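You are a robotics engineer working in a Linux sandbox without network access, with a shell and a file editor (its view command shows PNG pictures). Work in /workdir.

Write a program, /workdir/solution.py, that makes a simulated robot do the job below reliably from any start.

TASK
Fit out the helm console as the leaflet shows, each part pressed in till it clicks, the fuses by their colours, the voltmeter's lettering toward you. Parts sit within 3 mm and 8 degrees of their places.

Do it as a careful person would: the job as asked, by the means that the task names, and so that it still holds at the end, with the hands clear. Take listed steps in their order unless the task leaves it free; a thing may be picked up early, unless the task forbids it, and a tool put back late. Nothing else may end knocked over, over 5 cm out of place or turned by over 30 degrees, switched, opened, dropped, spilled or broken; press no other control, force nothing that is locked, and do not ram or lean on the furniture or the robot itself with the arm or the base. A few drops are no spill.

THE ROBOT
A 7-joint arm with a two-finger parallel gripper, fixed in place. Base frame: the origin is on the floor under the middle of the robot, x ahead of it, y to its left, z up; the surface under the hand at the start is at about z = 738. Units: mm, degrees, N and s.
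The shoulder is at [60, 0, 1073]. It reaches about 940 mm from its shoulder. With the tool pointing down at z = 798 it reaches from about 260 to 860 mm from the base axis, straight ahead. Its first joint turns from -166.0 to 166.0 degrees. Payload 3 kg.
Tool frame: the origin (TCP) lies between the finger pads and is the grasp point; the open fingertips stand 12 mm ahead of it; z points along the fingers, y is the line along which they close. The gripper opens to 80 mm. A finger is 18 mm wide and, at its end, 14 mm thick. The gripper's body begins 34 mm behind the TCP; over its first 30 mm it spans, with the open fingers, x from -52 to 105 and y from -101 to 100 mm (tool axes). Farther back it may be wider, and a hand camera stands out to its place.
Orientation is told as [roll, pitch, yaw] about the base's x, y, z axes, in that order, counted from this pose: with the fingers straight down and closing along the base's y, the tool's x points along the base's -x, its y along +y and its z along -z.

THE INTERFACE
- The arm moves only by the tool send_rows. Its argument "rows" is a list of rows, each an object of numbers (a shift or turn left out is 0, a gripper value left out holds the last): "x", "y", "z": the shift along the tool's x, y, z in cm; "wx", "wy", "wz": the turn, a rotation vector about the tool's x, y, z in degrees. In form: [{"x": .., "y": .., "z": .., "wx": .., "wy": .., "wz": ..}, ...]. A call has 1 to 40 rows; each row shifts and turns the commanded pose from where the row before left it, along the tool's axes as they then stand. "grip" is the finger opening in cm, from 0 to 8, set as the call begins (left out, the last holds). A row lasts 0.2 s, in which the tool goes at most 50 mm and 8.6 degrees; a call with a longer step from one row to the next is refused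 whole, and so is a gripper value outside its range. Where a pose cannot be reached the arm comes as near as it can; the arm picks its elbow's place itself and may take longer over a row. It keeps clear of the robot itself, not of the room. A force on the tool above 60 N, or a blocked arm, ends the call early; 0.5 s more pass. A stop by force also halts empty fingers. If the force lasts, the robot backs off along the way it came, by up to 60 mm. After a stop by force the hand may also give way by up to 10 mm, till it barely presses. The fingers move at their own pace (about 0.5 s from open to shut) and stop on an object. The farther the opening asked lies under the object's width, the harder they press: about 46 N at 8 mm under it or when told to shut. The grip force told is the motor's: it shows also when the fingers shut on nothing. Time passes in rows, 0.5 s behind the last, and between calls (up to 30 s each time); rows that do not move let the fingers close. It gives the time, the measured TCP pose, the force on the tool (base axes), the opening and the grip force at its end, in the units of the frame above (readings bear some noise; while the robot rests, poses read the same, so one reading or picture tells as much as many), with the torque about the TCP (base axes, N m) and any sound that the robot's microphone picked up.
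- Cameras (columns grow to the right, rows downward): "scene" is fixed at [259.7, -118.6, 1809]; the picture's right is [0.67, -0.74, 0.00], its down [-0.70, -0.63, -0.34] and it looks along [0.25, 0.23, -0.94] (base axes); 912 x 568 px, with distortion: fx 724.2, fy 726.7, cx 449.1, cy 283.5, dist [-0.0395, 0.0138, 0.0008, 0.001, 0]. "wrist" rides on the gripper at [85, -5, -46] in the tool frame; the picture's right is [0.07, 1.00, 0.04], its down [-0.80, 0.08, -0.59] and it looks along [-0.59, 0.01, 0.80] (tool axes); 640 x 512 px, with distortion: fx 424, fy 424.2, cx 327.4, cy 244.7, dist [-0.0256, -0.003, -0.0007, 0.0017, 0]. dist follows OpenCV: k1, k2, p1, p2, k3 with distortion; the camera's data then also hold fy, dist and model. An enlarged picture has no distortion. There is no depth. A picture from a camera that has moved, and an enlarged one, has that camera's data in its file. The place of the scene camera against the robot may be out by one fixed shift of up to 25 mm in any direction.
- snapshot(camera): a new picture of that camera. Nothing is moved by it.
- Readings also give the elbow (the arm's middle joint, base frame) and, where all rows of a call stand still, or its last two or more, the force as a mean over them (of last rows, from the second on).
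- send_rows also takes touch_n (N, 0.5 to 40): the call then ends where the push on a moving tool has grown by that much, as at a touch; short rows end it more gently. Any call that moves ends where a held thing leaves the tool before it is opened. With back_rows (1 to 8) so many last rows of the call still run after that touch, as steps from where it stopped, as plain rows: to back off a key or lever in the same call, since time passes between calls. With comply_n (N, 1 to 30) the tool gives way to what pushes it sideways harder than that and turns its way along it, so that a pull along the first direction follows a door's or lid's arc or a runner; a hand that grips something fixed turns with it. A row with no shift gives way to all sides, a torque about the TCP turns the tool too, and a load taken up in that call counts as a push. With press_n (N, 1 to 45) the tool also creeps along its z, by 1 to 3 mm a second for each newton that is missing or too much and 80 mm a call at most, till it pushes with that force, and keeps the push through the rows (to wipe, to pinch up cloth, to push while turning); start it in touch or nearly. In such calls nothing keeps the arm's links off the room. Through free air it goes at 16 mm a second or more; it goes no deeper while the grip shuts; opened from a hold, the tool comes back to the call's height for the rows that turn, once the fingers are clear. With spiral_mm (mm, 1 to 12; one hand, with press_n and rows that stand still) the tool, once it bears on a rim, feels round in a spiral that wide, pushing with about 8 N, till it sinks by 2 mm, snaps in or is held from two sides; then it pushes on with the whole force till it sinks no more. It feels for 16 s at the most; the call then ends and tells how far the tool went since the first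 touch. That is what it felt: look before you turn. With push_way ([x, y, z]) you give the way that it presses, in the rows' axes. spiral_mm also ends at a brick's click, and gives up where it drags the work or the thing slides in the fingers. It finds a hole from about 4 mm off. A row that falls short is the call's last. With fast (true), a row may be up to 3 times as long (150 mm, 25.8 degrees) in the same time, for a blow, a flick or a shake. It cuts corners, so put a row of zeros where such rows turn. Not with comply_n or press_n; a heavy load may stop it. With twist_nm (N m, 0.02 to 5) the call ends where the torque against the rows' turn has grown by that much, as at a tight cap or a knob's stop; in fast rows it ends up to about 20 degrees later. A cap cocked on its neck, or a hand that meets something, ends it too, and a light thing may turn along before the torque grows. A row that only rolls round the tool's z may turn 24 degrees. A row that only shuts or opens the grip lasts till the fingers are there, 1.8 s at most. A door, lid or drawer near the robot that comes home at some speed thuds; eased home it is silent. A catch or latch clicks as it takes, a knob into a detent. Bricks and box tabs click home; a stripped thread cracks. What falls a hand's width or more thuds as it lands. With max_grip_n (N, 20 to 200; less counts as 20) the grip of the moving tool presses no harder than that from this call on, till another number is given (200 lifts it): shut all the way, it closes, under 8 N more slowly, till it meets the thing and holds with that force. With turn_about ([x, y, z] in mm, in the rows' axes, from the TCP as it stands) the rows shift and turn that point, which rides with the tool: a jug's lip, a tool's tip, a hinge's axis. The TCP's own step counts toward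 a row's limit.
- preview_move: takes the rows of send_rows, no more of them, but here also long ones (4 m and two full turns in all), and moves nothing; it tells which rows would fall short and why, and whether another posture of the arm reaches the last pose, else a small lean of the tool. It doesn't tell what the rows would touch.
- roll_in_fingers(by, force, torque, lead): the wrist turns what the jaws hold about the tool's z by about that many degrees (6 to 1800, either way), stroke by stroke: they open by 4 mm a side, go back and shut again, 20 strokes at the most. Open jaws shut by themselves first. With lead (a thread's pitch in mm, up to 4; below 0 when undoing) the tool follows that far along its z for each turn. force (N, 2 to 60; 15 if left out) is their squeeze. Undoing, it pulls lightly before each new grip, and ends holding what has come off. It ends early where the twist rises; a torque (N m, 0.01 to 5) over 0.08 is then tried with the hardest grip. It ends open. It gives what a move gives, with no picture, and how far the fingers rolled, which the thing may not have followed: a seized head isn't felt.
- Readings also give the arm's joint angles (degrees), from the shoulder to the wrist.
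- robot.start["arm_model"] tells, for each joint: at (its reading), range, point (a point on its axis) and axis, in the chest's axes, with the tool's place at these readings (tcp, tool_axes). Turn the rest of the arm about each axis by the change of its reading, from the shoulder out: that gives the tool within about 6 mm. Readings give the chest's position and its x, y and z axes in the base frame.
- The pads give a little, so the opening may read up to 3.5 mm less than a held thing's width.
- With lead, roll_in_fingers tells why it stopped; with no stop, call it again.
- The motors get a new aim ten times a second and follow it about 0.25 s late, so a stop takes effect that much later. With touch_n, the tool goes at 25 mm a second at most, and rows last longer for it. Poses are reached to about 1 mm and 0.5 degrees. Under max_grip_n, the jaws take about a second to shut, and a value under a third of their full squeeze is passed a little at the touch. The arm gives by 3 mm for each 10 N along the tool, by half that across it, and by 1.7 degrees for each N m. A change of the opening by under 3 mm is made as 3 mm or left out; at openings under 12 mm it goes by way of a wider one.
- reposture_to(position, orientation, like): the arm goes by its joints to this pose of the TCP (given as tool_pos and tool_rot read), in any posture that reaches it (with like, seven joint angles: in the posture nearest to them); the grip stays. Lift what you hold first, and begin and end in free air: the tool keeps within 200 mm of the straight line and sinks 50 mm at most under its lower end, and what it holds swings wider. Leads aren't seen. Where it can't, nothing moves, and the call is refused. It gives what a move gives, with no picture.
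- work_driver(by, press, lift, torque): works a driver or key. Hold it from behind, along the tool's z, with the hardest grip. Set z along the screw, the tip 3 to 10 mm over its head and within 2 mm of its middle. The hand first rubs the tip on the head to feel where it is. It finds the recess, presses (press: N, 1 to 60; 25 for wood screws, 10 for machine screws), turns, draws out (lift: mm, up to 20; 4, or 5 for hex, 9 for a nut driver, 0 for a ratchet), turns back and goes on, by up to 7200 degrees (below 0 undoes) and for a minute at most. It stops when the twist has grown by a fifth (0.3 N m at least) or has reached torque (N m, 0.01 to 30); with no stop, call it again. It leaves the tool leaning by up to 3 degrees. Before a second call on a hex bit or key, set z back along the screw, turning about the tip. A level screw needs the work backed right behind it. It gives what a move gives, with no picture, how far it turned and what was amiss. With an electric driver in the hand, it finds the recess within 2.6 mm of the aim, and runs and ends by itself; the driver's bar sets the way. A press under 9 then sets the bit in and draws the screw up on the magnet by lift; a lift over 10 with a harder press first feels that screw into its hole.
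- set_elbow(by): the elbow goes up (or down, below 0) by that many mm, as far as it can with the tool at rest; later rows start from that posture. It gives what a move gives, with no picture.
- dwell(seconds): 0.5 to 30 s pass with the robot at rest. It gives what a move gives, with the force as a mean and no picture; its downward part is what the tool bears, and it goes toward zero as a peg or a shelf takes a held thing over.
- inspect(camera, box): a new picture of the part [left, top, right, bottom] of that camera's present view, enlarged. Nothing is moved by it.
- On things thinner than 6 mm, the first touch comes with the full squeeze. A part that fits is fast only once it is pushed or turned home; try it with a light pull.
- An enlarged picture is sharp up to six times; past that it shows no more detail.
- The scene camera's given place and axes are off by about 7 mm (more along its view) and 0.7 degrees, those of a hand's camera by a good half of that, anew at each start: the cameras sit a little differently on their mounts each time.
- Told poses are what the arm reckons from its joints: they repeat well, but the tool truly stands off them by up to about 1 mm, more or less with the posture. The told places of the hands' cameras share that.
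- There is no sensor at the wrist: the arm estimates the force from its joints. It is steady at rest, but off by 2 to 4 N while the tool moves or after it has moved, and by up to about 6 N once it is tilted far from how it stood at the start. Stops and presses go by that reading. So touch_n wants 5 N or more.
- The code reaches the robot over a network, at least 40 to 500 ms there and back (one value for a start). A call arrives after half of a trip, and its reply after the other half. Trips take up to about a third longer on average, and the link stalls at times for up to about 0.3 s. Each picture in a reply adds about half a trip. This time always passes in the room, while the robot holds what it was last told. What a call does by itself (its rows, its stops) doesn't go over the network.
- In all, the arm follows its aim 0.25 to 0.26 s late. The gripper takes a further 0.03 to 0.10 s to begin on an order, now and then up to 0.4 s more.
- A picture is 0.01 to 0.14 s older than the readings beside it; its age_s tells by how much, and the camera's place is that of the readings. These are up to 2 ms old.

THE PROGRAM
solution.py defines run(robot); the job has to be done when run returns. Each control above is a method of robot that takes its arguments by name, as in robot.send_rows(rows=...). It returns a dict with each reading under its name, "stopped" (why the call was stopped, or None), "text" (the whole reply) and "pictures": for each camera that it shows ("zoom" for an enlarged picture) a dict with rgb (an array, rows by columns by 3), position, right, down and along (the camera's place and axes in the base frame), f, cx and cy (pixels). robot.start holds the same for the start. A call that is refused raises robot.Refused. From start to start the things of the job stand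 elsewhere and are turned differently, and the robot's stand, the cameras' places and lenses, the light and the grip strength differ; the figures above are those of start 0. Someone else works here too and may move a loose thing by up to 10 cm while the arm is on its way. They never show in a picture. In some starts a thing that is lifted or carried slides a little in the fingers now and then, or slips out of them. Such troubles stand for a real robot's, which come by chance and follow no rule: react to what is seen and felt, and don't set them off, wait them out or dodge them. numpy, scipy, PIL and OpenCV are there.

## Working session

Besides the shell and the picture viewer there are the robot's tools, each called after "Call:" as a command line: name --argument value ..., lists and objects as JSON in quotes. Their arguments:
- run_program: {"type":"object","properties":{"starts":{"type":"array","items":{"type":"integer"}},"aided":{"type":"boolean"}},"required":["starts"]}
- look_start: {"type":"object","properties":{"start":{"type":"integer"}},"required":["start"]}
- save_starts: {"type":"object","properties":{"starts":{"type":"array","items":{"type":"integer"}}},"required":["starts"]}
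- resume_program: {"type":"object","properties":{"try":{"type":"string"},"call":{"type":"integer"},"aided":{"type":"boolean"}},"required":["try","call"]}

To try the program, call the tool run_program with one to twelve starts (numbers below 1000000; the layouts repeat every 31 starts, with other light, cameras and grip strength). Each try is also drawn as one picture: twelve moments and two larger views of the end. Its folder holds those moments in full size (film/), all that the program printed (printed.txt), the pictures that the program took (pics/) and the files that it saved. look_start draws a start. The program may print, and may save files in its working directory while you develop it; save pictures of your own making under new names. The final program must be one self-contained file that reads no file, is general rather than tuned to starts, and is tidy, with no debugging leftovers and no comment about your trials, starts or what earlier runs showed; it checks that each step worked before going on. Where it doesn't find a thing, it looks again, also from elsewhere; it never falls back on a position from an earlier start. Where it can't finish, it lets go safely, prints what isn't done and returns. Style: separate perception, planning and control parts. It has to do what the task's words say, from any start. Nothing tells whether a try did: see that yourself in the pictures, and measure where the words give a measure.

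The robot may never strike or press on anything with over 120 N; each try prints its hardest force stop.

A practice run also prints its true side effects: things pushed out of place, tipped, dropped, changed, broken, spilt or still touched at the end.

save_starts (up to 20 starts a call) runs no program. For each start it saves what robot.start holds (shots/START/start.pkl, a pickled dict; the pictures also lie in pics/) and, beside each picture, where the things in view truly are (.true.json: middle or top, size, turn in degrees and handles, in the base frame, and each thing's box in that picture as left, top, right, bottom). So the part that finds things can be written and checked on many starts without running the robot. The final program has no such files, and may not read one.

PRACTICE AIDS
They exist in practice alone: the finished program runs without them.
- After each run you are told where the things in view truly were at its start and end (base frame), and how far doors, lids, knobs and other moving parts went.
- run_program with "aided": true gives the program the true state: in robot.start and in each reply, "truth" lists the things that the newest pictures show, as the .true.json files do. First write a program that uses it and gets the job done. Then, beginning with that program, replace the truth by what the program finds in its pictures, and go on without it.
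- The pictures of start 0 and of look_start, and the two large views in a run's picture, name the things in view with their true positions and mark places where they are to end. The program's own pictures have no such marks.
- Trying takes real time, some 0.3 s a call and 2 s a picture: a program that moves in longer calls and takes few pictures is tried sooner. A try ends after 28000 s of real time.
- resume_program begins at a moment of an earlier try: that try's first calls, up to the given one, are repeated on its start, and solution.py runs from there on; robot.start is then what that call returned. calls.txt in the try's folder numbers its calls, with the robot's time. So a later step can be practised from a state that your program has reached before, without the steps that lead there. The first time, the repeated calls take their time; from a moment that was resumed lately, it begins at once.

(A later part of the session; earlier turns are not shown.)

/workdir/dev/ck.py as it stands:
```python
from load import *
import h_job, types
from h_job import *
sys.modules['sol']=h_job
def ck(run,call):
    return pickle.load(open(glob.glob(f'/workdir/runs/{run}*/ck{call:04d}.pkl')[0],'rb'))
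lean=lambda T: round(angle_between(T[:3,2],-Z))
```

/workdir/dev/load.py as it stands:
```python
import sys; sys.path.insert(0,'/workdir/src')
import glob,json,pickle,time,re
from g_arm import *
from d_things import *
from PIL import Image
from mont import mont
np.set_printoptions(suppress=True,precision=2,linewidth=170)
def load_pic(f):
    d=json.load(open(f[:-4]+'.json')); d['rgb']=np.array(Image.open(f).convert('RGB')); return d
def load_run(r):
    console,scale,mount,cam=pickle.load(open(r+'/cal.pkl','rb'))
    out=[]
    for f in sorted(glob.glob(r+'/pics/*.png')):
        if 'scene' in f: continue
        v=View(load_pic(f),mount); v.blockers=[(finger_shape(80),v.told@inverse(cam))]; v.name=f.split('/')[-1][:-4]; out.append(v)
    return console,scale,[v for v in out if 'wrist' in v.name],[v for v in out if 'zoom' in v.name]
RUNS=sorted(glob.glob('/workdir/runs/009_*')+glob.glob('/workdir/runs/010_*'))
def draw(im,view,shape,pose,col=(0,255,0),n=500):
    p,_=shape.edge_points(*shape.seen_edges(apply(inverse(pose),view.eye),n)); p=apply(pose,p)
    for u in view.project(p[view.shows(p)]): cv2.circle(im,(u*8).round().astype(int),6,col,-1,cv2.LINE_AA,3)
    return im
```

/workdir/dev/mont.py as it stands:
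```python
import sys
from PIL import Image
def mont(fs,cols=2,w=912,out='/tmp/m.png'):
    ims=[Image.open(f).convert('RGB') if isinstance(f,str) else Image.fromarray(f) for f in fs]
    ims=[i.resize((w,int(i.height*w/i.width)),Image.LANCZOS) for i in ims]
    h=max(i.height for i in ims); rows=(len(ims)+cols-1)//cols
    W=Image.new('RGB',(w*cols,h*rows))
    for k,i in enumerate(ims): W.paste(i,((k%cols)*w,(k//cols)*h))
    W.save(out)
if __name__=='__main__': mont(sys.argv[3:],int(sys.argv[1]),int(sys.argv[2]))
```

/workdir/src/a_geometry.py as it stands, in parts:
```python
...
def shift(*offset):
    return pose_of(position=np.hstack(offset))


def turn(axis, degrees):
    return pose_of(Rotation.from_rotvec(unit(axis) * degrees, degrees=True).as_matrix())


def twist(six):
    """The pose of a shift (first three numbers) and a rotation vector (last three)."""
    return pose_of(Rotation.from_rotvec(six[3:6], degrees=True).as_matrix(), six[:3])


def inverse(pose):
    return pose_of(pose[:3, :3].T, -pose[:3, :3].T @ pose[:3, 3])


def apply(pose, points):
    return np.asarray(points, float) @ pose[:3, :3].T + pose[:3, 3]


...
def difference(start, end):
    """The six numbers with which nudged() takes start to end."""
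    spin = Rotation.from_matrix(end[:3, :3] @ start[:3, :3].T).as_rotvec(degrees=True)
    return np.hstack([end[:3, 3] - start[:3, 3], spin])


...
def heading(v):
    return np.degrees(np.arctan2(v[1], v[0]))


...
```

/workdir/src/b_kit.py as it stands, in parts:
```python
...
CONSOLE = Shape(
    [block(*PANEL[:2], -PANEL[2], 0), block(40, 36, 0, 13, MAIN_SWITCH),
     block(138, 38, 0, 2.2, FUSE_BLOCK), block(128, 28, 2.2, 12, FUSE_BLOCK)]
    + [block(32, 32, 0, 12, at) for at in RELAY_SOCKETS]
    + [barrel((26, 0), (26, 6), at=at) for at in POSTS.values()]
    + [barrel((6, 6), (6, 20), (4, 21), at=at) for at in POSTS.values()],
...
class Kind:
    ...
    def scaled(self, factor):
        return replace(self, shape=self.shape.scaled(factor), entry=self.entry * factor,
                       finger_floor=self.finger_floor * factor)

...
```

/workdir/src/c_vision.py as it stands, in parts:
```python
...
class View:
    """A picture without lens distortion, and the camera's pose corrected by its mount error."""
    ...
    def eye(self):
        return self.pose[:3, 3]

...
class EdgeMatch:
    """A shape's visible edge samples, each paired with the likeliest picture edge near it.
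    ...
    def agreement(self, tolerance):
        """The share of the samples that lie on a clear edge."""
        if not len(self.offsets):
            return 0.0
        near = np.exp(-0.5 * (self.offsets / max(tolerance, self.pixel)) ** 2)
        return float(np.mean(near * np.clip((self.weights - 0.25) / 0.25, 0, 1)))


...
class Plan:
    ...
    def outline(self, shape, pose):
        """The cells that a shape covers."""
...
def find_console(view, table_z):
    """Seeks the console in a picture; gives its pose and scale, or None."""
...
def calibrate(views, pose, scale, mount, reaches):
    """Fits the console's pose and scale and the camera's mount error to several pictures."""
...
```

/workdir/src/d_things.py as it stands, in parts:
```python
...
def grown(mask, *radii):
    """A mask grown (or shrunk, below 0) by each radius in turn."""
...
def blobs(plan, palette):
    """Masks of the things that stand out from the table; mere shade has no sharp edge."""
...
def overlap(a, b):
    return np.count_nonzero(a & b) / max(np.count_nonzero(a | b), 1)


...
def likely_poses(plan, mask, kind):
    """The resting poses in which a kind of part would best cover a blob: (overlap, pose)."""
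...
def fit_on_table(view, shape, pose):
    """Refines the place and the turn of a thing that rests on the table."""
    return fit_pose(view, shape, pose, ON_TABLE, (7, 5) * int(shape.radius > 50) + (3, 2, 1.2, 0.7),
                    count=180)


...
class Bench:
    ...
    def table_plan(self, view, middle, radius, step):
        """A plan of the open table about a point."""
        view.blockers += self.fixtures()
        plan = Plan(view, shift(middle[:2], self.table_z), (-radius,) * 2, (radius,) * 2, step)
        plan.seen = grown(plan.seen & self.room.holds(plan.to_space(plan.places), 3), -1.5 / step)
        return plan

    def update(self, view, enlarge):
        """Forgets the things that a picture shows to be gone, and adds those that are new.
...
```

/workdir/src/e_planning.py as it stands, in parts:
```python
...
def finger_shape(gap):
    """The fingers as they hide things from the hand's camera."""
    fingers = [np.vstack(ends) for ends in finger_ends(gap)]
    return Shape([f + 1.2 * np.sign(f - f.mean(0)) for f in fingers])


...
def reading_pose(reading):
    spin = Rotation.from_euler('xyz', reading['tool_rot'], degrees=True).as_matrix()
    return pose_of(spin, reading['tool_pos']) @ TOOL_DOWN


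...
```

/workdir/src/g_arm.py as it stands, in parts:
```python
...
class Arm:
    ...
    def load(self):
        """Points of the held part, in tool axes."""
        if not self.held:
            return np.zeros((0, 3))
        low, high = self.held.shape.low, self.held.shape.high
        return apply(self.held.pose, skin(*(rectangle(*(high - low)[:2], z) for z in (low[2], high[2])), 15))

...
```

```bash
cd /workdir && for s in 020_start128 020_start129 021_start137 022_start153 021_start141; do echo == $s; grep ADD runs/$s/log.txt | grep -v -E 'rocker|relay|boot|outlet|voltmeter|switch' | sed 's/  */ /g' | cut -c1-120; done; dev/lg 021_start139; dev/lg 022_start150; grep rocker runs/021_start144/log.txt
```

```text
== 020_start128
[26] ADD None None [-481.2 97.3 -18. ] 0.0 [58. 68. 90.]
[27] ADD None None [-508.7 -35.4 -18. ] 0.0 [40.8 61.4 90. ]
[28] ADD None None [-578. 3.2 -18. ] 0.0 [21.5 95.5 90. ]
[29] ADD None None [-630.2 124.5 -18. ] 0.0 [67. 36. 90.]
[30] ADD white fuse card [-653.8 12. 40.2] 1.27 [-1. 0. -0.]
[35] ADD None None [-482.7 93.9 -18. ] 0.0 [66.8 57.6 90. ]
[36] ADD None None [-514.2 -39.4 -18. ] 0.0 [40.1 63.4 90. ]
[47] ADD white fuse card [242.4 -11.5 -34.2] 1.4 [ 0. -0. 1.]
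[48] ADD yellow fuse [ 246.8 -115.3 -38. ] 1.8 [-1. -0. 0.]
[49] ADD blue fuse [224.3 86.3 -38. ] 1.65 [-1. 0. 0.]
[53] ADD white fuse card [242.6 -11.4 -34.2] 1.73 [-0. -0. 1.]
[54] ADD green fuse [284.2 174.8 -38. ] 1.74 [-1. -0. 0.]
[55] ADD red fuse [231.5 151.7 -38. ] 1.81 [-1. -0. 0.]
[56] ADD clear cover [131.8 153.4 -26.3] 1.68 [0. 0. 1.]
[60] ADD red fuse [344.1 116.4 -38. ] 1.86 [-1. 0. 0.]
== 020_start129
[25] ADD None None [-468.9 -41.9 -14.8] 0.0 [61.6 41.8 90. ]
[26] ADD None None [-549.8 -65.2 -14.8] 0.0 [90.7 22.2 90. ]
[27] ADD None None [-588.2 40.9 -14.8] 0.0 [22.2 81.6 90. ]
[28] ADD None None [-618. 132.4 -14.8] 0.0 [70. 29. 90.]
[32] ADD None None [-522.2 161.2 -14.9] 0.0 [57.6 50.5 90. ]
[33] ADD None None [-590.6 35. -14.8] 0.0 [18.4 83.9 90. ]
[34] ADD None None [-617.4 148.7 -14.8] 0.0 [75.4 48. 90. ]
[34] ADD None None [-670.7 256.5 -14.8] 0.0 [141.1 13.6 90. ]
[37] ADD None None [-45. 194.4 -15. ] 0.0 [55. 7. 90.]
[47] ADD None None [248.5 90.5 -15.1] 0.0 [17.3 51.6 90. ]
[48] ADD None None [209. 36.3 -15. ] 0.0 [50. 41. 90.]
[49] ADD red fuse [196.5 92.8 -35.4] 1.73 [-1. -0. 0.]
[50] ADD green fuse [ 145.4 -112.8 -35.4] 1.74 [-1. -0. 0.]
[53] ADD clear cover [252.3 20.9 -24.5] 1.79 [-0. 0. 1.]
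[54] ADD white fuse card [316.4 69.2 -32. ] 1.8 [ 0. -0. 1.]
[54] ADD None None [266.9 276.2 -15.1] 0.0 [141.6 239.5 90. ]
[56] ADD blue fuse [163.8 149.1 -35.4] 1.6 [-1. -0. 0.]
[60] ADD yellow fuse [341.3 -51.2 -35.4] 1.81 [-1. 0. 0.]
[60] ADD None None [246.3 312.4 -15.1] 0.0 [249.9 290.6 90. ]
== 021_start137
[24] ADD None None [-484.5 -24.3 -16.1] 0.0 [63.2 40.6 90. ]
[26] ADD None None [-571.3 -17.1 -16.1] 0.0 [98.3 23.6 90. ]
[27] ADD None None [-634. -62.6 -16. ] 0.0 [88.6 23.7 90. ]
[28] ADD None None [-516.2 111.9 -16.1] 0.0 [38.1 57. 90. ]
[29] ADD None None [-648.6 92.8 -16.1] 0.0 [69.9 29.3 90. ]
[34] ADD None None [-573.1 -18.4 -16.1] 0.0 [98.1 24. 90. ]
[35] ADD None None [-513.9 117.8 -16.1] 0.0 [56. 51. 90.]
[44] ADD red fuse [ 67.8 -135.2 -36.5] 1.69 [-1. -0. 0.]
[50] ADD green fuse [ 218.5 -169.9 -36.6] 1.76 [-1. 0. 0.]
[52] ADD white fuse card [293.8 12.8 -33. ] 1.5 [-0. -0. 1.]
[52] ADD red fuse [235.7 12.2 -24.1] 1.5 [0. 0. 1.]
[55] ADD clear cover [295.3 105.7 -25.4] 1.62 [ 0. -0. 1.]
[60] ADD yellow fuse [ 404.5 -145.7 -36.6] 1.82 [-1. 0. 0.]
== 022_start153
[24] ADD None None [-495.3 2.2 -18. ] 0.0 [62.7 40.5 90. ]
[25] ADD None None [-570.9 -15.7 -18. ] 0.0 [94.2 22.4 90. ]
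[26] ADD None None [-483.4 83.6 -18. ] 0.0 [63.2 54.7 90. ]
[27] ADD None None [-625. -32.4 -18.1] 0.0 [83.7 18.9 90. ]
[28] ADD None None [-614.3 132.2 -18.1] 0.0 [64.8 69.8 90. ]
[32] ADD None None [-500.4 1.1 -18. ] 0.0 [58.7 40.1 90. ]
[33] ADD None None [-487.2 81.9 -18. ] 0.0 [62. 55. 90.]
[47] ADD red fuse [ 194.6 -139.1 -37.8] 1.82 [-1. 0. 0.]
[49] ADD white fuse card [259.2 -5.1 -34. ] 1.55 [-0. -0. 1.]
[50] ADD red fuse [198.3 65.6 -37.8] 1.78 [-1. 0. 0.]
[51] ADD blue fuse [180.3 117.9 -37.8] 1.75 [-1. -0. 0.]
[54] ADD None None [245.4 106.2 -18.4] 0.0 [39.7 44.4 86.7]
[58] ADD clear cover [289.3 109.3 -26. ] 1.68 [0. 0. 1.]
[59] ADD yellow fuse [309.6 158.2 -37.7] 1.78 [-1. -0. 0.]
== 021_start141
[27] ADD None None [-484.3 21.7 -16.7] 0.0 [62.5 42.4 90. ]
[28] ADD None None [-562. 3.8 -16.7] 0.0 [22.4 89.3 90. ]
[29] ADD None None [-645. 113.8 -16.7] 0.0 [62. 60. 90.]
[30] ADD None None [-634. -27.2 -16.7] 0.0 [84.8 19.7 90. ]
[34] ADD None None [-485.1 18.1 -16.7] 0.0 [59. 39.8 90. ]
[35] ADD None None [-522.2 133.3 -16.7] 0.0 [63.2 57.6 90. ]
[36] ADD None None [-559. 3.6 -16.7] 0.0 [22.9 89.4 90. ]
[37] ADD None None [-653.2 119.7 -16.7] 0.0 [57.9 68.8 90. ]
[38] ADD None None [-669. 254. -16.7] 0.0 [134.9 13.3 90. ]
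[50] ADD None None [292.2 -53.5 -17.4] 0.0 [29. 45. 88.]
[51] ADD blue fuse [202.8 91.6 -37.2] 1.68 [-1. 0. 0.]
[52] ADD red fuse [ 169. -123.7 -37.1] 1.86 [-1. 0. 0.]
[53] ADD green fuse [165.5 137.1 -37.1] 1.66 [-1. -0. 0.]
[56] ADD white fuse card [278.6 -28.7 -33.5] 1.73 [ 0. -0. 1.]
[57] ADD None None [279.8 222.4 -16.9] 0.0 [49. 43. 90.]
[58] ADD red fuse [268.7 31.3 -37.2] 1.81 [-1. 0. 0.]
[61] ADD None None [322.9 216.4 -16.9] 0.0 [146.2 49.9 90. ]
[64] ADD yellow fuse [ 313. -144.7 -37.2] 1.74 [-1. -0. 0.]
[1] repo [45.1 399.8 1167.6] F [-0.7 0.3 -0.2] gap 80.0 
[2] repo [121.9 395.4 1167.9] F [0.3 1.1 -1.3] gap 80.0 
[4] repo [265.9 555.7 1087.9] F [0.2 1.7 -0.2] gap 80.0 
[6] repo [272.2 505.4 1019.9] F [0.7 1.1 -0.8] gap 80.0 
[8] repo [239.9 531.2 901.] F [1.4 0.4 -0.8] gap 80.0 
[10] repo [287.8 544. 900.5] F [-0.1 -1.7 1.1] gap 80.0 
[12] repo [235.7 531.2 1021.5] F [1.3 -0.7 -2.2] gap 80.0 
[14] repo [377.9 465.1 1158.7] F [0.3 -0.5 -1.5] gap 80.0 
[16] repo [258.1 512.9 1157.3] F [1.6 -0.1 -1.6] gap 80.0 
[18] repo [120.7 483.7 1157.1] F [-0.4 1.8 -0.8] gap 80.0 
[1] repo [383.9 234.7 1168.] F [-0.4 -2.5 -2.2] gap 80.1 
[2] repo [441.2 119.8 1167.9] F [-1.7 -1. 1.8] gap 80.1 
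[4] repo [613.7 143.1 1082.8] F [-1.1 -0.9 0.1] gap 80.1 
[6] repo [586.9 121.4 1016.1] F [-1.1 -0.3 3.4] gap 80.1 
[8] repo [598.4 167.1 894.7] F [-0.3 -1.2 -0.4] gap 80.1 
[10] repo [595.2 116.8 895.4] F [0. -0.4 -0.2] gap 80.1 
[12] repo [572.2 150. 1015.3] F [-0.7 -1.5 -0.2] gap 80.1 
[13] SETBACK the console could not be measured
[22] ADD black rocker [-254.3 -208.4  -27.4] 1.65 [ 1.  -0.   0.1]
[23] ADD black rocker [-296.6  -27.9  -27.4] 1.75 [ 1.  -0.   0.1]
[24] ADD black rocker [-395.2  -20.   -27.4] 1.76 [ 1.  -0.   0.1]
[41] ADD black rocker [  64.5 -134.3  -27.4] 1.69 [ 1.  -0.   0.1]
```

```bash
cd /workdir && ls runs/020_start129/pics | head -70 | tr '\n' ' '; grep -n . runs/020_start129/calls.txt | sed -n 50,56p; cat > dev/pic.py <<'EOT'
import sys,glob
def pic(run,call):
    r=glob.glob(f'/workdir/runs/*{run}')[0] if '_' not in str(run) else glob.glob(f'/workdir/runs/{run}')[0]
    n=0
    for l in open(r+'/calls.txt'):
        w=l.split()
        if w[-1] in('snapshot','inspect'):
            n+=1
            if int(w[0])==int(call): break
    fs=sorted(f for f in glob.glob(r+'/pics/*.png') if '/000_' not in f)
    return fs[n-1]
if __name__=='__main__':
    print(' '.join(pic(*a.split(':')) for a in sys.argv[1:]))
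EOT
python3 dev/pic.py start129:54 start137:52 start153:49 start141:61 start144:22 start128:30
```

```text
000_scene.json 000_scene.png 000_wrist.json 000_wrist.png 003_wrist.json 003_wrist.png 006_wrist.json 006_wrist.png 008_wrist.json 008_wrist.png 010_wrist.json 010_wrist.png 013_wrist.json 013_wrist.png 015_wrist.json 015_wrist.png 018_wrist.json 018_wrist.png 020_wrist.json 020_wrist.png 022_wrist.json 022_wrist.png 025_wrist.json 025_wrist.png 026_zoom.json 026_zoom.png 027_zoom.json 027_zoom.png 028_zoom.json 028_zoom.png 029_zoom.json 029_zoom.png 030_zoom.json 030_zoom.png 032_zoom.json 032_zoom.png 033_zoom.json 033_zoom.png 035_wrist.json 035_wrist.png 036_zoom.json 036_zoom.png 037_zoom.json 037_zoom.png 038_zoom.json 038_zoom.png 040_zoom.json 040_zoom.png 042_wrist.json 042_wrist.png 043_zoom.json 043_zoom.png 044_zoom.json 044_zoom.png 045_zoom.json 045_zoom.png 047_zoom.json 047_zoom.png 049_wrist.json 049_wrist.png 050_zoom.json 050_zoom.png 052_zoom.json 052_zoom.png 054_wrist.json 054_wrist.png 055_zoom.json 055_zoom.png 056_zoom.json 056_zoom.png 50:50 59.5 s inspect
51:51 61.8 s reposture_to
52:52 62.0 s snapshot
53:53 62.5 s inspect
54:54 63.4 s inspect
55:55 64.4 s inspect
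56:56 64.8 s inspect
/workdir/runs/020_start129/pics/064_zoom.png /workdir/runs/021_start137/pics/061_zoom.png /workdir/runs/022_start153/pics/057_zoom.png /workdir/runs/021_start141/pics/070_zoom.png /workdir/runs/021_start144/pics/026_zoom.png /workdir/runs/020_start128/pics/035_zoom.png
```

```bash
cd /workdir && python3 dev/mont.py 3 520 $(python3 dev/pic.py start129:54 start137:52 start153:49 start141:61 start144:22 start128:30 start129:52 start141:60 start150:9)
```

```text
(no output)
```

View /tmp/m.png

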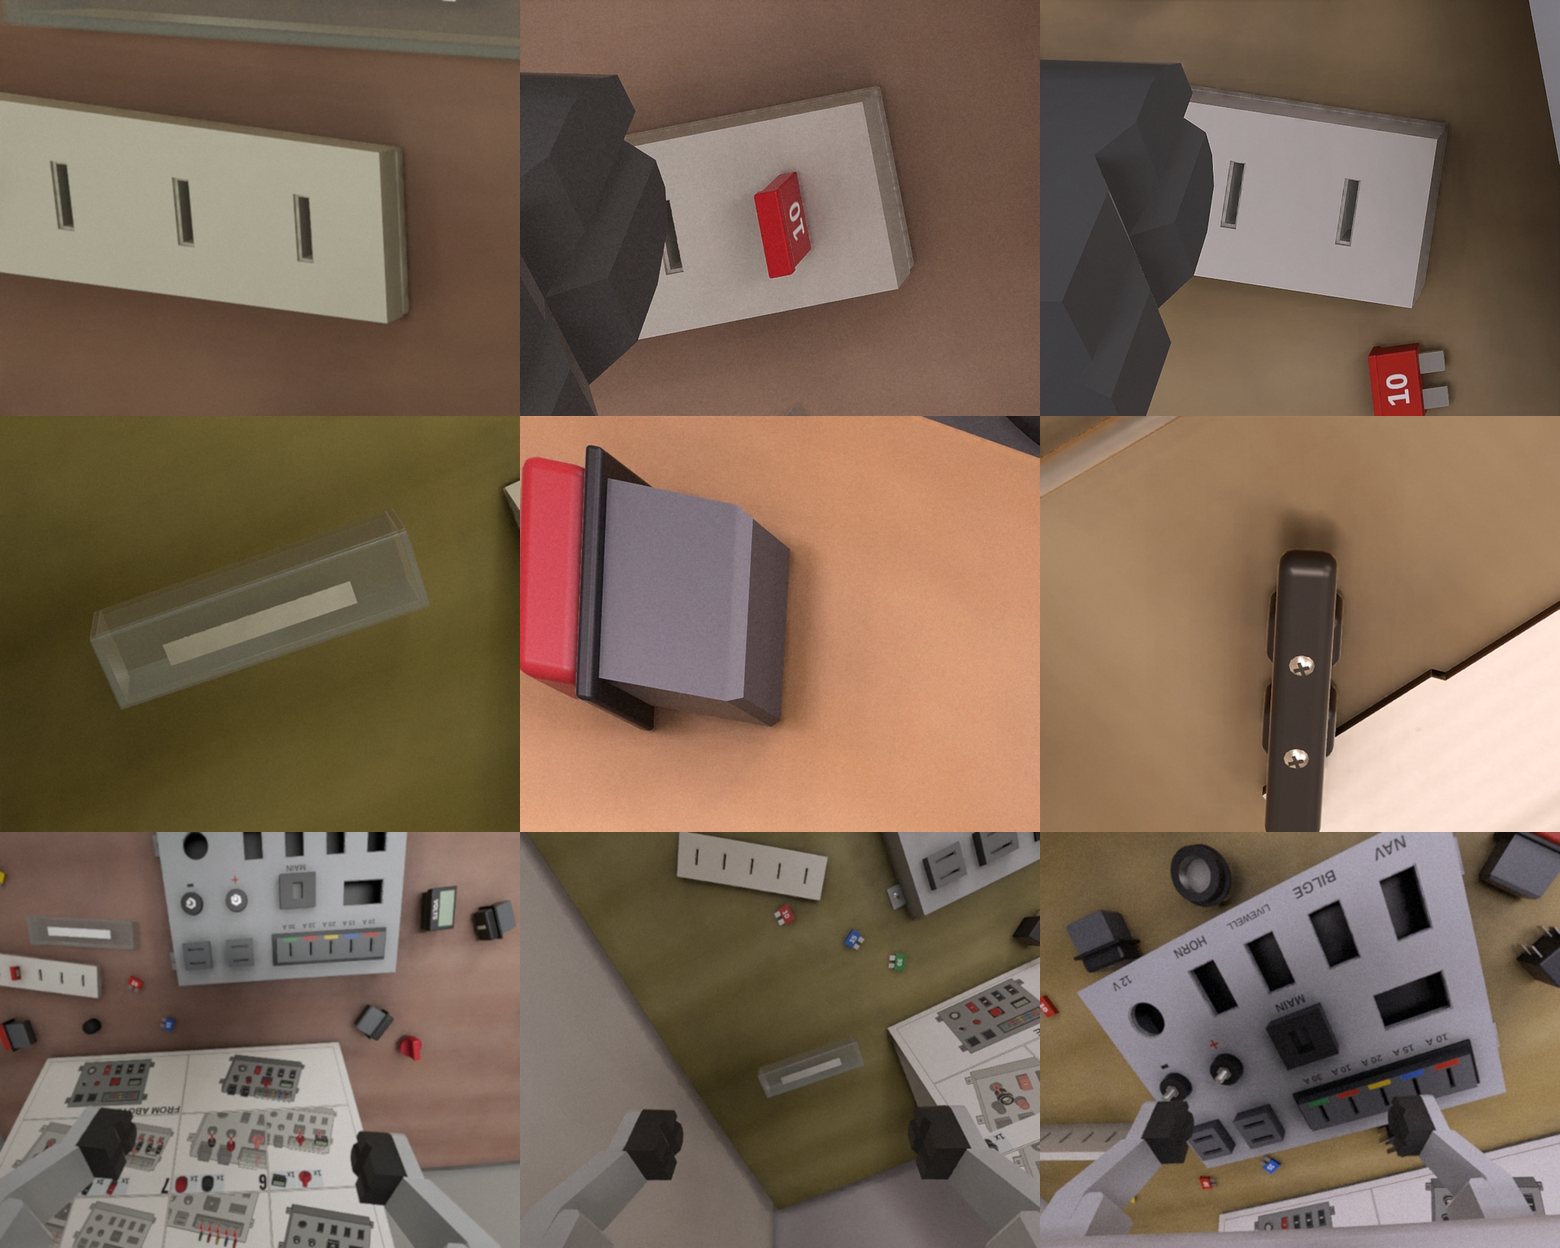

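```bash
cd /workdir/dev && cat > replay.py <<'EOT'
from ck import *
def views_of(r, job):
    out=[]
    for f in sorted(glob.glob(r+'/pics/*.png')):
        if 'scene' in f or '/000_' in f: continue
        out.append(f)
    return out
def view_of(f, job, gap=80):
    v=View(load_pic(f),job.arm.mount); v.blockers=[(finger_shape(gap),v.told@inverse(job.arm.told_camera))]; v.name=f
    return v
def job_of(r):
    c=sorted(glob.glob(r+'/ck*.pkl'))
    return pickle.load(open(c[0],'rb'))[0] if c else None
SURVEYS=sorted(glob.glob('/workdir/runs/02[012]_*'))
if __name__=='__main__':
    data={}
    for r in SURVEYS[int(sys.argv[1])::2]:
        job=job_of(r)
        if not job: continue
        b=job.bench; b.loose=[]; fs=views_of(r,job); rec=[]
        first=next(k for k,f in enumerate(fs) if 'zoom' in f)-1
        it=iter(fs[first:]); calls=[]
        def enlarge(m,rad):
            f=next(it); assert 'zoom' in f,f
            if sys._getframe(1).f_code.co_name=='_examine': calls.append((f,m,rad))
            return view_of(f,job)
        try:
            for f in it:
                assert 'wrist' in f,f
                b.update(view_of(f,job),enlarge)
        except (AssertionError,StopIteration) as e: print(r,'desync',e)
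        data[r]=calls; print(r[-3:],len(calls),flush=True)
    pickle.dump(data,open(f'zooms{sys.argv[1]}.pkl','wb'))
EOT
export OMP_NUM_THREADS=1 OPENBLAS_NUM_THREADS=1; time (python3 replay.py 0 > /tmp/r0 & python3 replay.py 1 > /tmp/r1; wait); cat /tmp/r0 /tmp/r1 | tr '\n' ' '
```

```text
124 26 126 31 128 27 130 26 132 26 134 26 136 28 138 26 140 26 142 25 144 24 146 28 148 28 /workdir/runs/022_start152 desync /workdir/runs/022_start152/pics/064_wrist.png 152 24 154 28 125 27 /workdir/runs/020_start127 desync /workdir/runs/020_start127/pics/065_wrist.png 127 22 129 27 131 26 133 25 135 27 /workdir/runs/021_start137 desync /workdir/runs/021_start137/pics/067_wrist.png 137 24 /workdir/runs/021_start141 desync /workdir/runs/021_start141/pics/035_zoom.png 141 8 143 25 145 25 147 27 149 27 /workdir/runs/022_start151 desync /workdir/runs/022_start151/pics/060_wrist.png 151 20 153 26 
real	4m39.713s
user	8m38.748s
sys	0m6.944s
```

```bash
cd /workdir/dev && cat > t30.py <<'EOT'
from replay import *
import d_things
r='/workdir/runs/021_start141'; job=job_of(r); b=job.bench
v=view_of(r+'/pics/070_zoom.png',job); m=apply(b.console,(322.9,216.4,-40*b.scale)); rad=90
plan=b.table_plan(v,m,rad,1); ms=blobs(plan,b.palette); mask=max(ms,key=lambda x:x.sum())
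k=b.kinds['cover']; ims=[]
for cov,pose in likely_poses(plan,mask,k)[:8]:
    p,a=fit_on_table(v,k.shape,pose); o=plan.outline(k.shape,p)
    print(round(cov,2),p[2,:3],round(a,2),round(overlap(o&plan.seen,mask),2)); ims.append(draw(v.rgb.copy(),v,k.shape,p))
im=plan.rgb.astype(np.uint8).copy(); im[mask&~grown(mask,-1)]=(255,0,0); im[~plan.seen]//=2
mont([im]+ims[:5],3,520)
EOT
python3 t30.py
```

```text
0.7 [-0. -0.  1.] 0.6 0.69
0.7 [ 0. -0.  1.] 0.6 0.69
0.7 [ 0. -0. -1.] 0.72 0.71
0.7 [-0.  0. -1.] 0.73 0.71
0.7 [-0. -0.  1.] 0.61 0.7
0.7 [ 0. -0.  1.] 0.6 0.69
0.7 [-0.  0. -1.] 0.73 0.71
0.7 [ 0. -0. -1.] 0.72 0.71
```

View /tmp/m.png

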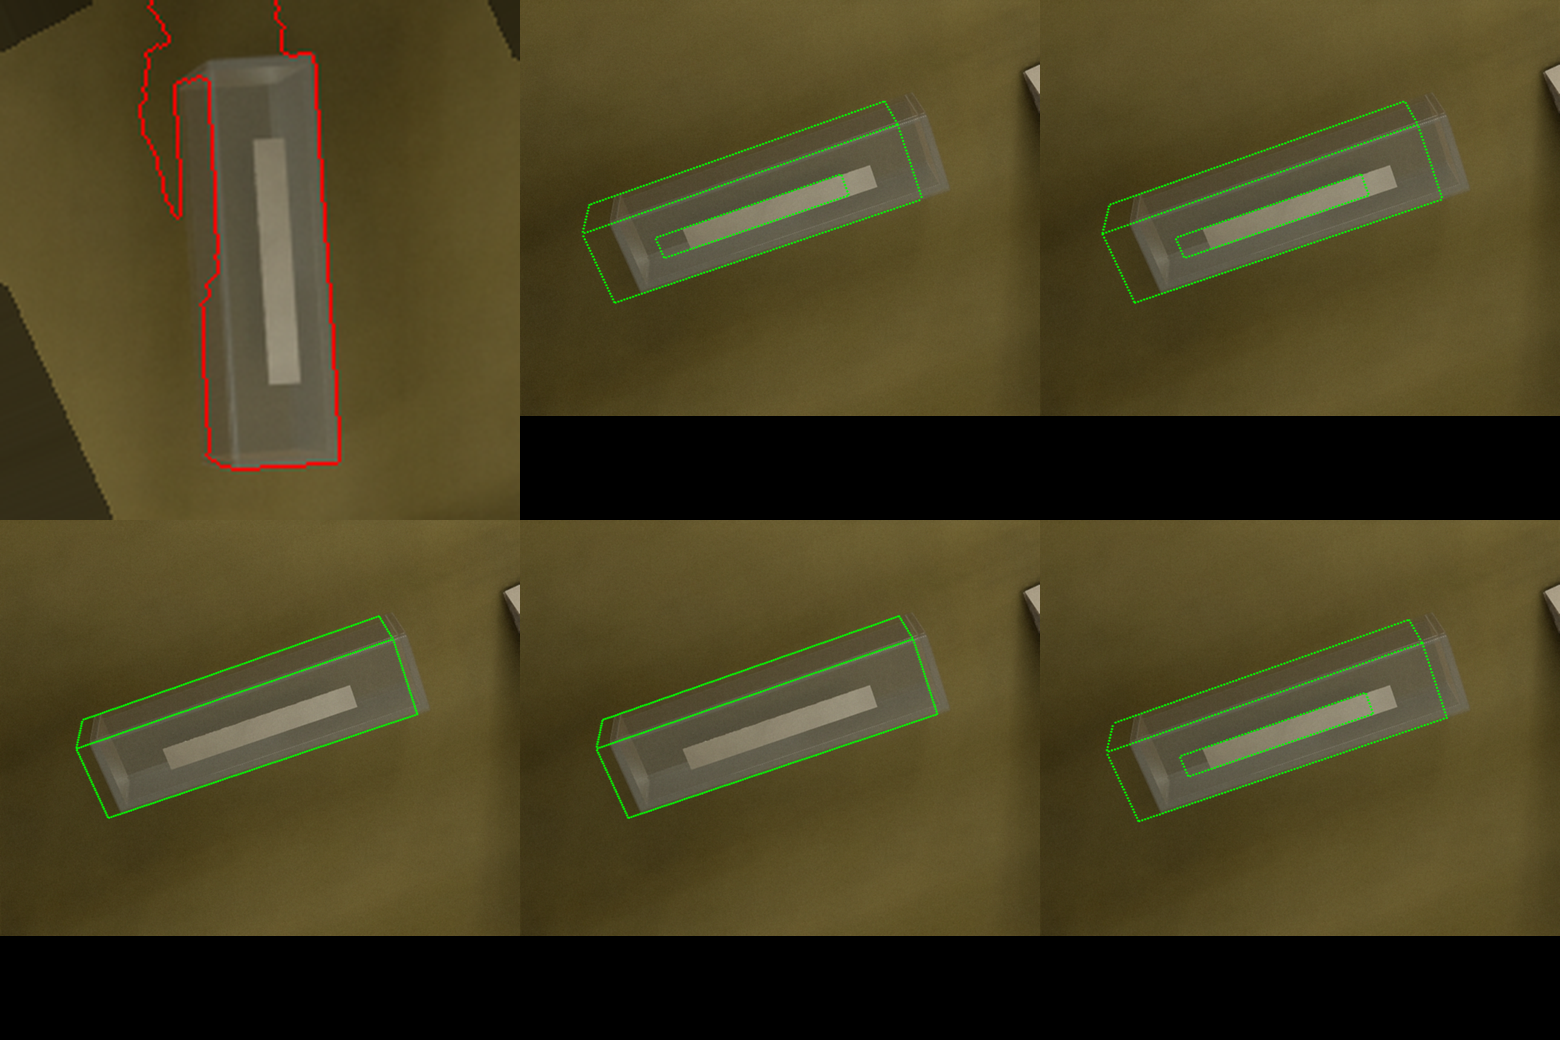

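```bash
cd /workdir/dev && cat > t31.py <<'EOT'
from replay import *
import c_vision
for r in SURVEYS:
    fs=[f for f in sorted(glob.glob(r+'/pics/*wrist.png')) if '/000_' not in f]
    for k in range(3):
        f=find_console(View(load_pic(fs[k])),738)
        if f: break
    st=pickle.load(open('../shots/0/start.pkl','rb'))
    cam=inverse(reading_pose(st))@View(st['pictures']['wrist']).told
    vs=[]
    for x in fs[k+1:k+6]:
        v=View(load_pic(x)); v.blockers=[(finger_shape(80),v.told@inverse(cam))]; vs.append(v)
    p,s,m,a=calibrate(vs,*f,np.eye(4),(8,6,4,3,2,1,1))
    print(r[-3:],k,round(f[1],3),round(s,3),difference(f[0],p),difference(np.eye(4),m),np.array([EdgeMatch(v,CONSOLE,p,1,900,s).agreement(0.4) for v in vs]),flush=True)
    if r.endswith('150'): mont([draw(v.rgb.copy(),v,CONSOLE.scaled(s),p,n=1500) for v in vs],3,620)
EOT
python3 t31.py
```

```text
124 0 0.946 0.946 [-0.55 -1.57 -1.03  0.02 -0.   -0.52] [-0.15 -2.96  1.14  0.11 -0.3   0.39] [0.86 0.84 0.77 0.81 0.85]
125 0 1.077 1.043 [-8.41  1.37 10.57  0.03 -0.02 -0.57] [ 1.72 -4.16  3.99 -0.2  -0.44  0.48] [0.84 0.85 0.81 0.79 0.83]
126 0 1.089 1.052 [-5.75 -1.07 13.32  0.02 -0.01 -0.08] [ 1.63  0.93  3.26 -0.26  0.12 -0.  ] [0.83 0.84 0.75 0.74 0.82]
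127 0 0.951 0.976 [ 2.94  3.78 -8.16  0.01 -0.02 -0.32] [ 2.11  1.54 -3.48 -0.09  0.35  0.37] [0.81 0.82 0.77 0.76 0.83]
128 0 1.013 1.009 [-0.5   2.02  3.58  0.02 -0.    0.12] [ 0.92  0.82 -1.23 -0.11  0.14 -0.13] [0.85 0.86 0.81 0.78 0.83]
129 0 0.947 0.937 [ 0.7  -2.9   8.38 -0.02 -0.01 -0.12] [ 1.11  2.01 -1.62 -0.32 -0.54  0.04] [0.8  0.82 0.79 0.76 0.82]
130 0 1.064 1.08 [ 3.52  6.65 -2.73 -0.01 -0.01 -0.04] [ 1.8   2.51 -1.89 -0.33 -0.04 -0.1 ] [0.82 0.84 0.81 0.78 0.81]
131 0 0.99 1.004 [ 4.63  0.19 -1.5   0.02  0.02  0.1 ] [-3.3  -0.19 -5.05  0.05 -0.03 -0.14] [0.86 0.85 0.82 0.79 0.84]
132 0 1.065 1.052 [-2.04  2.91 -1.03 -0.01  0.    0.29] [ 3.08  0.32  8.92 -0.05  0.13 -0.34] [0.81 0.83 0.76 0.7  0.78]
133 0 1.078 1.07 [-1.57 -0.29 -3.29  0.03  0.01 -0.35] [ 4.08 -2.32  5.84  0.44 -0.6   0.26] [0.8 0.8 0.8 0.8 0.8]
134 0 0.987 0.983 [-7.26 -2.31 -0.61 -0.02 -0.03  0.61] [ 2.13 -4.98  0.09  0.26  0.33 -0.56] [0.83 0.85 0.76 0.79 0.84]
135 0 1.028 1.0 [-5.17 -0.02  9.41  0.03  0.03 -0.01] [ 2.42  0.83  4.35 -0.21  0.3   0.06] [0.84 0.86 0.78 0.77 0.84]
136 0 1.034 1.026 [ 1.14 -1.07  2.11  0.03  0.02 -0.11] [-2.63  0.23  1.66  0.08  0.04  0.06] [0.86 0.84 0.82 0.8  0.85]
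137 0 0.988 0.969 [-1.54 -5.42  3.51  0.   -0.03 -0.42] [-2.15 -3.38  4.52 -0.02 -0.32  0.31] [0.85 0.85 0.8  0.75 0.85]
138 0 1.05 1.05 [ 0.99  2.29 -0.93  0.   -0.01 -0.03] [-2.63  0.36  2.13 -0.28  0.57  0.06] [0.84 0.83 0.77 0.79 0.83]
139 0 0.998 0.973 [-3.78 -3.66  7.29  0.01  0.01 -0.02] [-1.17  0.11  5.31  0.18 -0.01 -0.02] [0.84 0.83 0.8  0.8  0.83]
140 0 0.962 0.97 [-0.3   4.31 -5.35 -0.05 -0.01  0.53] [-1.89 -2.36  4.4  -0.72  0.59 -0.48] [0.85 0.84 0.82 0.82 0.84]
141 0 0.982 0.983 [ 6.12 -0.68  1.37 -0.02 -0.    0.53] [ 0.08  4.53  0.76 -0.12 -0.17 -0.62] [0.82 0.81 0.73 0.76 0.71]
142 0 1.0 0.968 [-8.46 -2.88 10.52 -0.02 -0.02  0.36] [ 2.03 -0.68  4.57 -0.46 -0.03 -0.38] [0.84 0.86 0.79 0.76 0.83]
143 0 1.055 1.058 [ 2.63  1.38  0.64  0.01 -0.02  0.09] [-0.83  3.71 -1.29  0.48  0.03 -0.04] [0.84 0.84 0.77 0.77 0.86]
144 0 0.978 0.959 [-4.33 -2.74  6.61 -0.    0.   -0.01] [-0.44 -1.37  1.25  0.25  0.16  0.03] [0.84 0.85 0.77 0.79 0.84]
145 0 0.985 0.993 [ 2.6   6.56 -3.41  0.03  0.01  0.21] [ 1.71  2.83  2.14 -0.18  0.08 -0.24] [0.83 0.83 0.79 0.79 0.82]
146 0 1.043 1.031 [-0.54 -1.87  4.75  0.05 -0.01 -0.52] [-0.84  0.14  1.48 -0.12  0.2   0.54] [0.83 0.81 0.75 0.77 0.83]
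147 0 1.012 0.999 [-4.64 -0.48  8.23  0.01 -0.01  0.38] [-1.26 -0.34 -2.77 -0.12  0.31 -0.36] [0.84 0.84 0.73 0.73 0.84]
148 0 0.998 0.983 [-2.67  1.82  5.47  0.03 -0.01  0.21] [-3.37  0.34  1.46  0.35  0.23 -0.2 ] [0.83 0.82 0.79 0.79 0.83]
149 0 1.051 1.059 [ 4.19 -1.86 -0.51  0.02 -0.   -0.1 ] [ 0.31  2.99 -0.51  0.2  -0.43 -0.13] [0.79 0.76 0.73 0.75 0.79]
150 0 1.008 1.019 [ 3.    1.87 -4.61  0.02 -0.01  0.28] [ 0.75  1.43  4.64 -0.36  0.11 -0.3 ] [0.82 0.52 0.75 0.42 0.44]
151 0 0.915 0.935 [-2.88 -2.64 -6.18  0.01 -0.04 -0.27] [ 0.4  -4.22 -6.08  0.36 -0.17  0.27] [0.82 0.84 0.77 0.75 0.82]
152 0 0.946 0.941 [ 1.58 -2.03  2.7  -0.01  0.02 -0.  ] [-1.26 -0.61  0.3  -0.4  -0.21 -0.08] [0.85 0.86 0.79 0.78 0.85]
153 0 1.004 1.005 [ 2.44 -1.92  1.34  0.03  0.02 -0.21] [-2.75  0.94 -1.66 -0.02  0.03  0.21] [0.86 0.86 0.83 0.77 0.85]
154 0 0.98 0.976 [-5.7   3.37  1.96 -0.03 -0.   -0.06] [ 1.84 -4.2  -1.34 -0.    0.34  0.07] [0.86 0.87 0.81 0.79 0.85]
```

View /tmp/m.png

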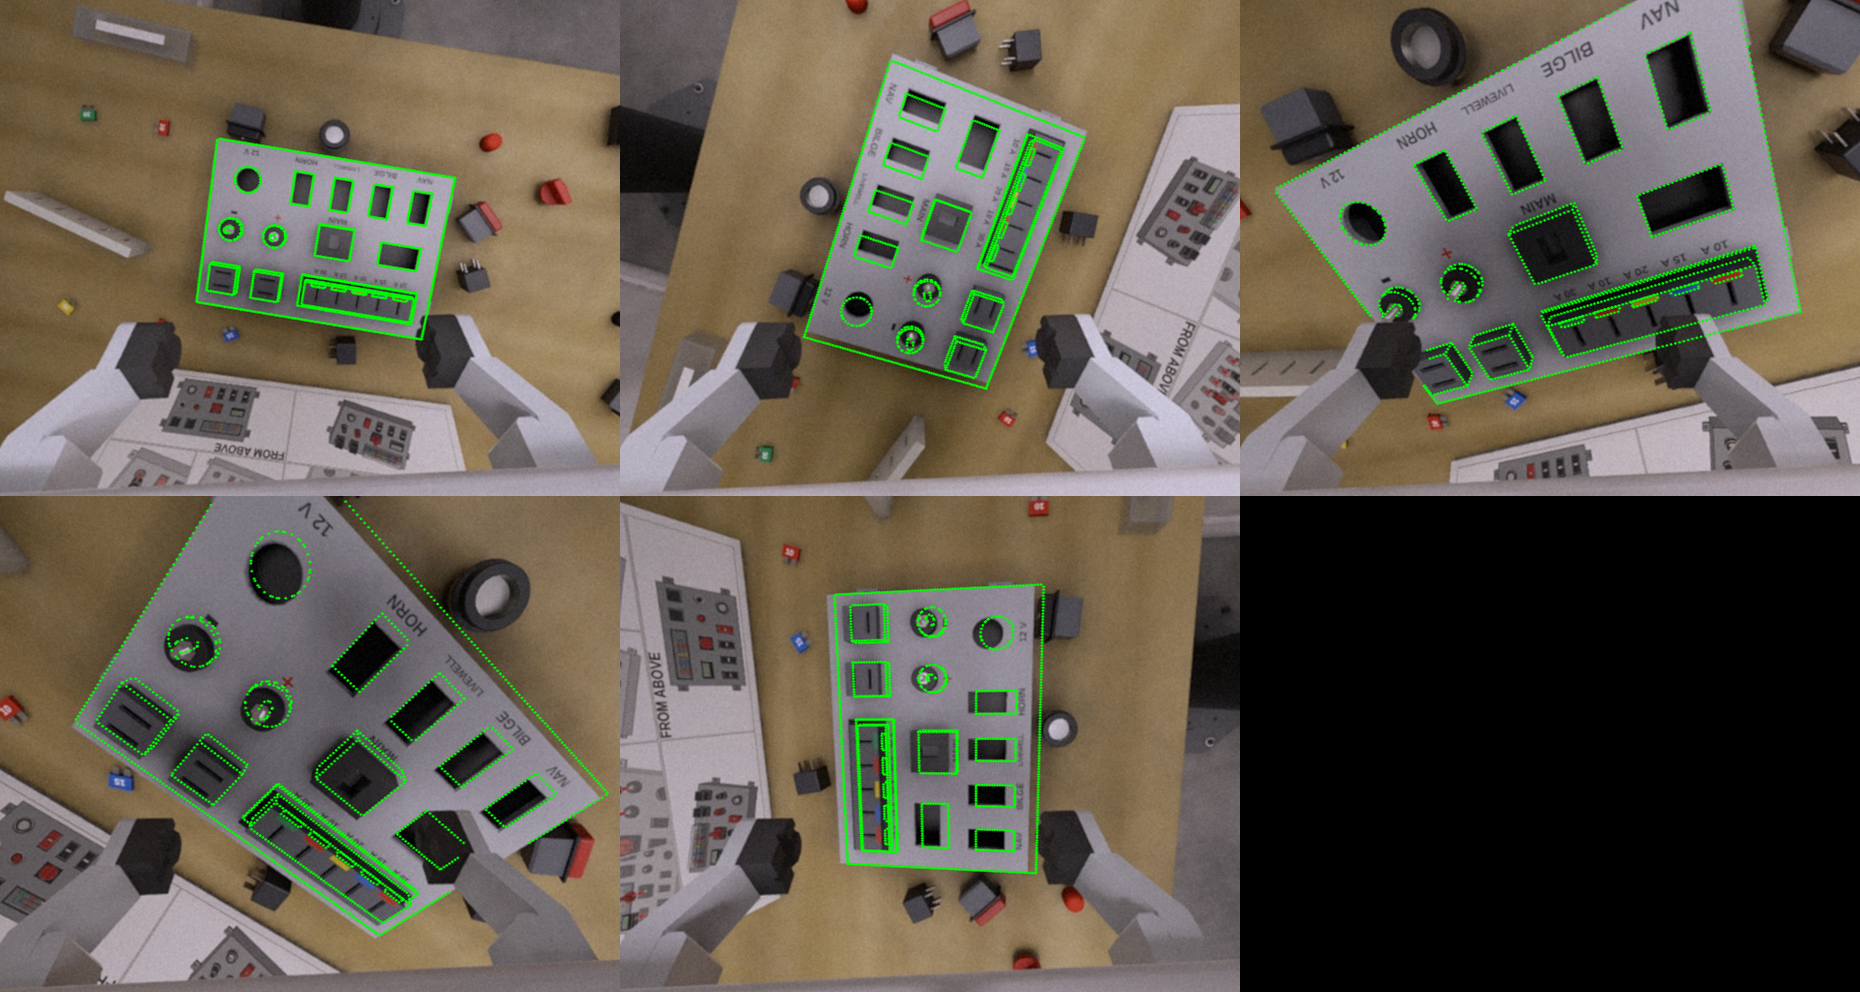

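```bash
cd /workdir/dev && cat > t32.py <<'EOT'
from replay import *
rng=np.random.default_rng(int(sys.argv[1]))
st=pickle.load(open('../shots/0/start.pkl','rb'))
cam=inverse(reading_pose(st))@View(st['pictures']['wrist']).told
S=[(8,6,4,3,2,1,1),(14,12,10,8,6,4,3,2,1,1),(24,20,16,12,10,8,6,4,3,2,1,1)]
for r in ([x for x in SURVEYS if x.endswith('150')]+SURVEYS[int(sys.argv[1])::4]):
    fs=[f for f in sorted(glob.glob(r+'/pics/*wrist.png')) if '/000_' not in f]
    v0=View(load_pic(fs[0])); f=find_console(v0,738)
    vs=[]
    for x in fs[1:6]:
        v=View(load_pic(x)); v.blockers=[(finger_shape(80),v.told@inverse(cam))]; v.t0=v.told; vs.append(v)
    res=[]
    for k in range(5):
        E=twist(rng.normal(size=6)*(4,4,4,.4,.4,.4)*(k>0))
        for v in vs: v.told=v.t0@E
        p0=v0.told@E@inverse(v0.told)@f[0]; p0=shift(p0[:3,3])@turn(Z,heading(p0[:3,0]))
        res.append([calibrate(vs,p0,f[1],np.eye(4),s)[3] for s in S])
    print(r[-3:],*np.array(res).T,flush=True)
EOT
export OMP_NUM_THREADS=1 OPENBLAS_NUM_THREADS=1; time (python3 t32.py 0 > /tmp/r0 & python3 t32.py 1 > /tmp/r1; wait); cat /tmp/r0 /tmp/r1
```

```text
150 [0.42 0.77 0.13 0.41 0.77] [0.77 0.77 0.35 0.77 0.77] [0.77 0.77 0.77 0.77 0.77]
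124 [0.78 0.78 0.16 0.32 0.78] [0.78 0.78 0.78 0.38 0.78] [0.78 0.78 0.78 0.78 0.78]
128 [0.78 0.28 0.77 0.78 0.37] [0.78 0.78 0.77 0.78 0.77] [0.78 0.78 0.77 0.78 0.77]
132 [0.7  0.7  0.7  0.19 0.7 ] [0.7 0.7 0.7 0.7 0.7] [0.7 0.7 0.7 0.7 0.7]
136 [0.8 0.8 0.8 0.8 0.8] [0.8 0.8 0.8 0.8 0.8] [0.8 0.8 0.8 0.8 0.8]
140 [0.82 0.82 0.82 0.82 0.42] [0.82 0.82 0.82 0.82 0.82] [0.82 0.82 0.82 0.82 0.82]
144 [0.77 0.27 0.77 0.31 0.77] [0.77 0.29 0.77 0.77 0.77] [0.77 0.77 0.77 0.77 0.77]
148 [0.79 0.79 0.79 0.78 0.08] [0.79 0.79 0.79 0.78 0.79] [0.79 0.79 0.79 0.78 0.79]
152 [0.78 0.28 0.78 0.61 0.78] [0.78 0.78 0.78 0.78 0.78] [0.78 0.78 0.78 0.78 0.78]
150 [0.42 0.42 0.35 0.41 0.2 ] [0.77 0.77 0.35 0.78 0.21] [0.77 0.77 0.77 0.78 0.21]
125 [0.79 0.79 0.79 0.17 0.79] [0.79 0.79 0.79 0.79 0.79] [0.79 0.79 0.79 0.79 0.79]
129 [0.76 0.76 0.76 0.76 0.76] [0.76 0.76 0.76 0.76 0.76] [0.76 0.76 0.76 0.76 0.76]
133 [0.8  0.8  0.79 0.8  0.8 ] [0.8  0.8  0.79 0.8  0.8 ] [0.8  0.8  0.79 0.8  0.8 ]
137 [0.75 0.75 0.75 0.75 0.75] [0.75 0.75 0.75 0.75 0.75] [0.75 0.75 0.75 0.75 0.75]
141 [0.71 0.72 0.71 0.71 0.71] [0.71 0.72 0.71 0.71 0.71] [0.71 0.72 0.71 0.71 0.71]
145 [0.79 0.37 0.17 0.31 0.23] [0.79 0.79 0.78 0.38 0.24] [0.79 0.79 0.78 0.78 0.79]
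149 [0.73 0.74 0.74 0.7  0.73] [0.73 0.74 0.74 0.7  0.73] [0.73 0.74 0.74 0.7  0.73]
153 [0.77 0.77 0.77 0.77 0.77] [0.77 0.77 0.77 0.77 0.77] [0.77 0.77 0.77 0.77 0.77]
real	0m47.834s
user	1m32.989s
sys	0m0.235s
```

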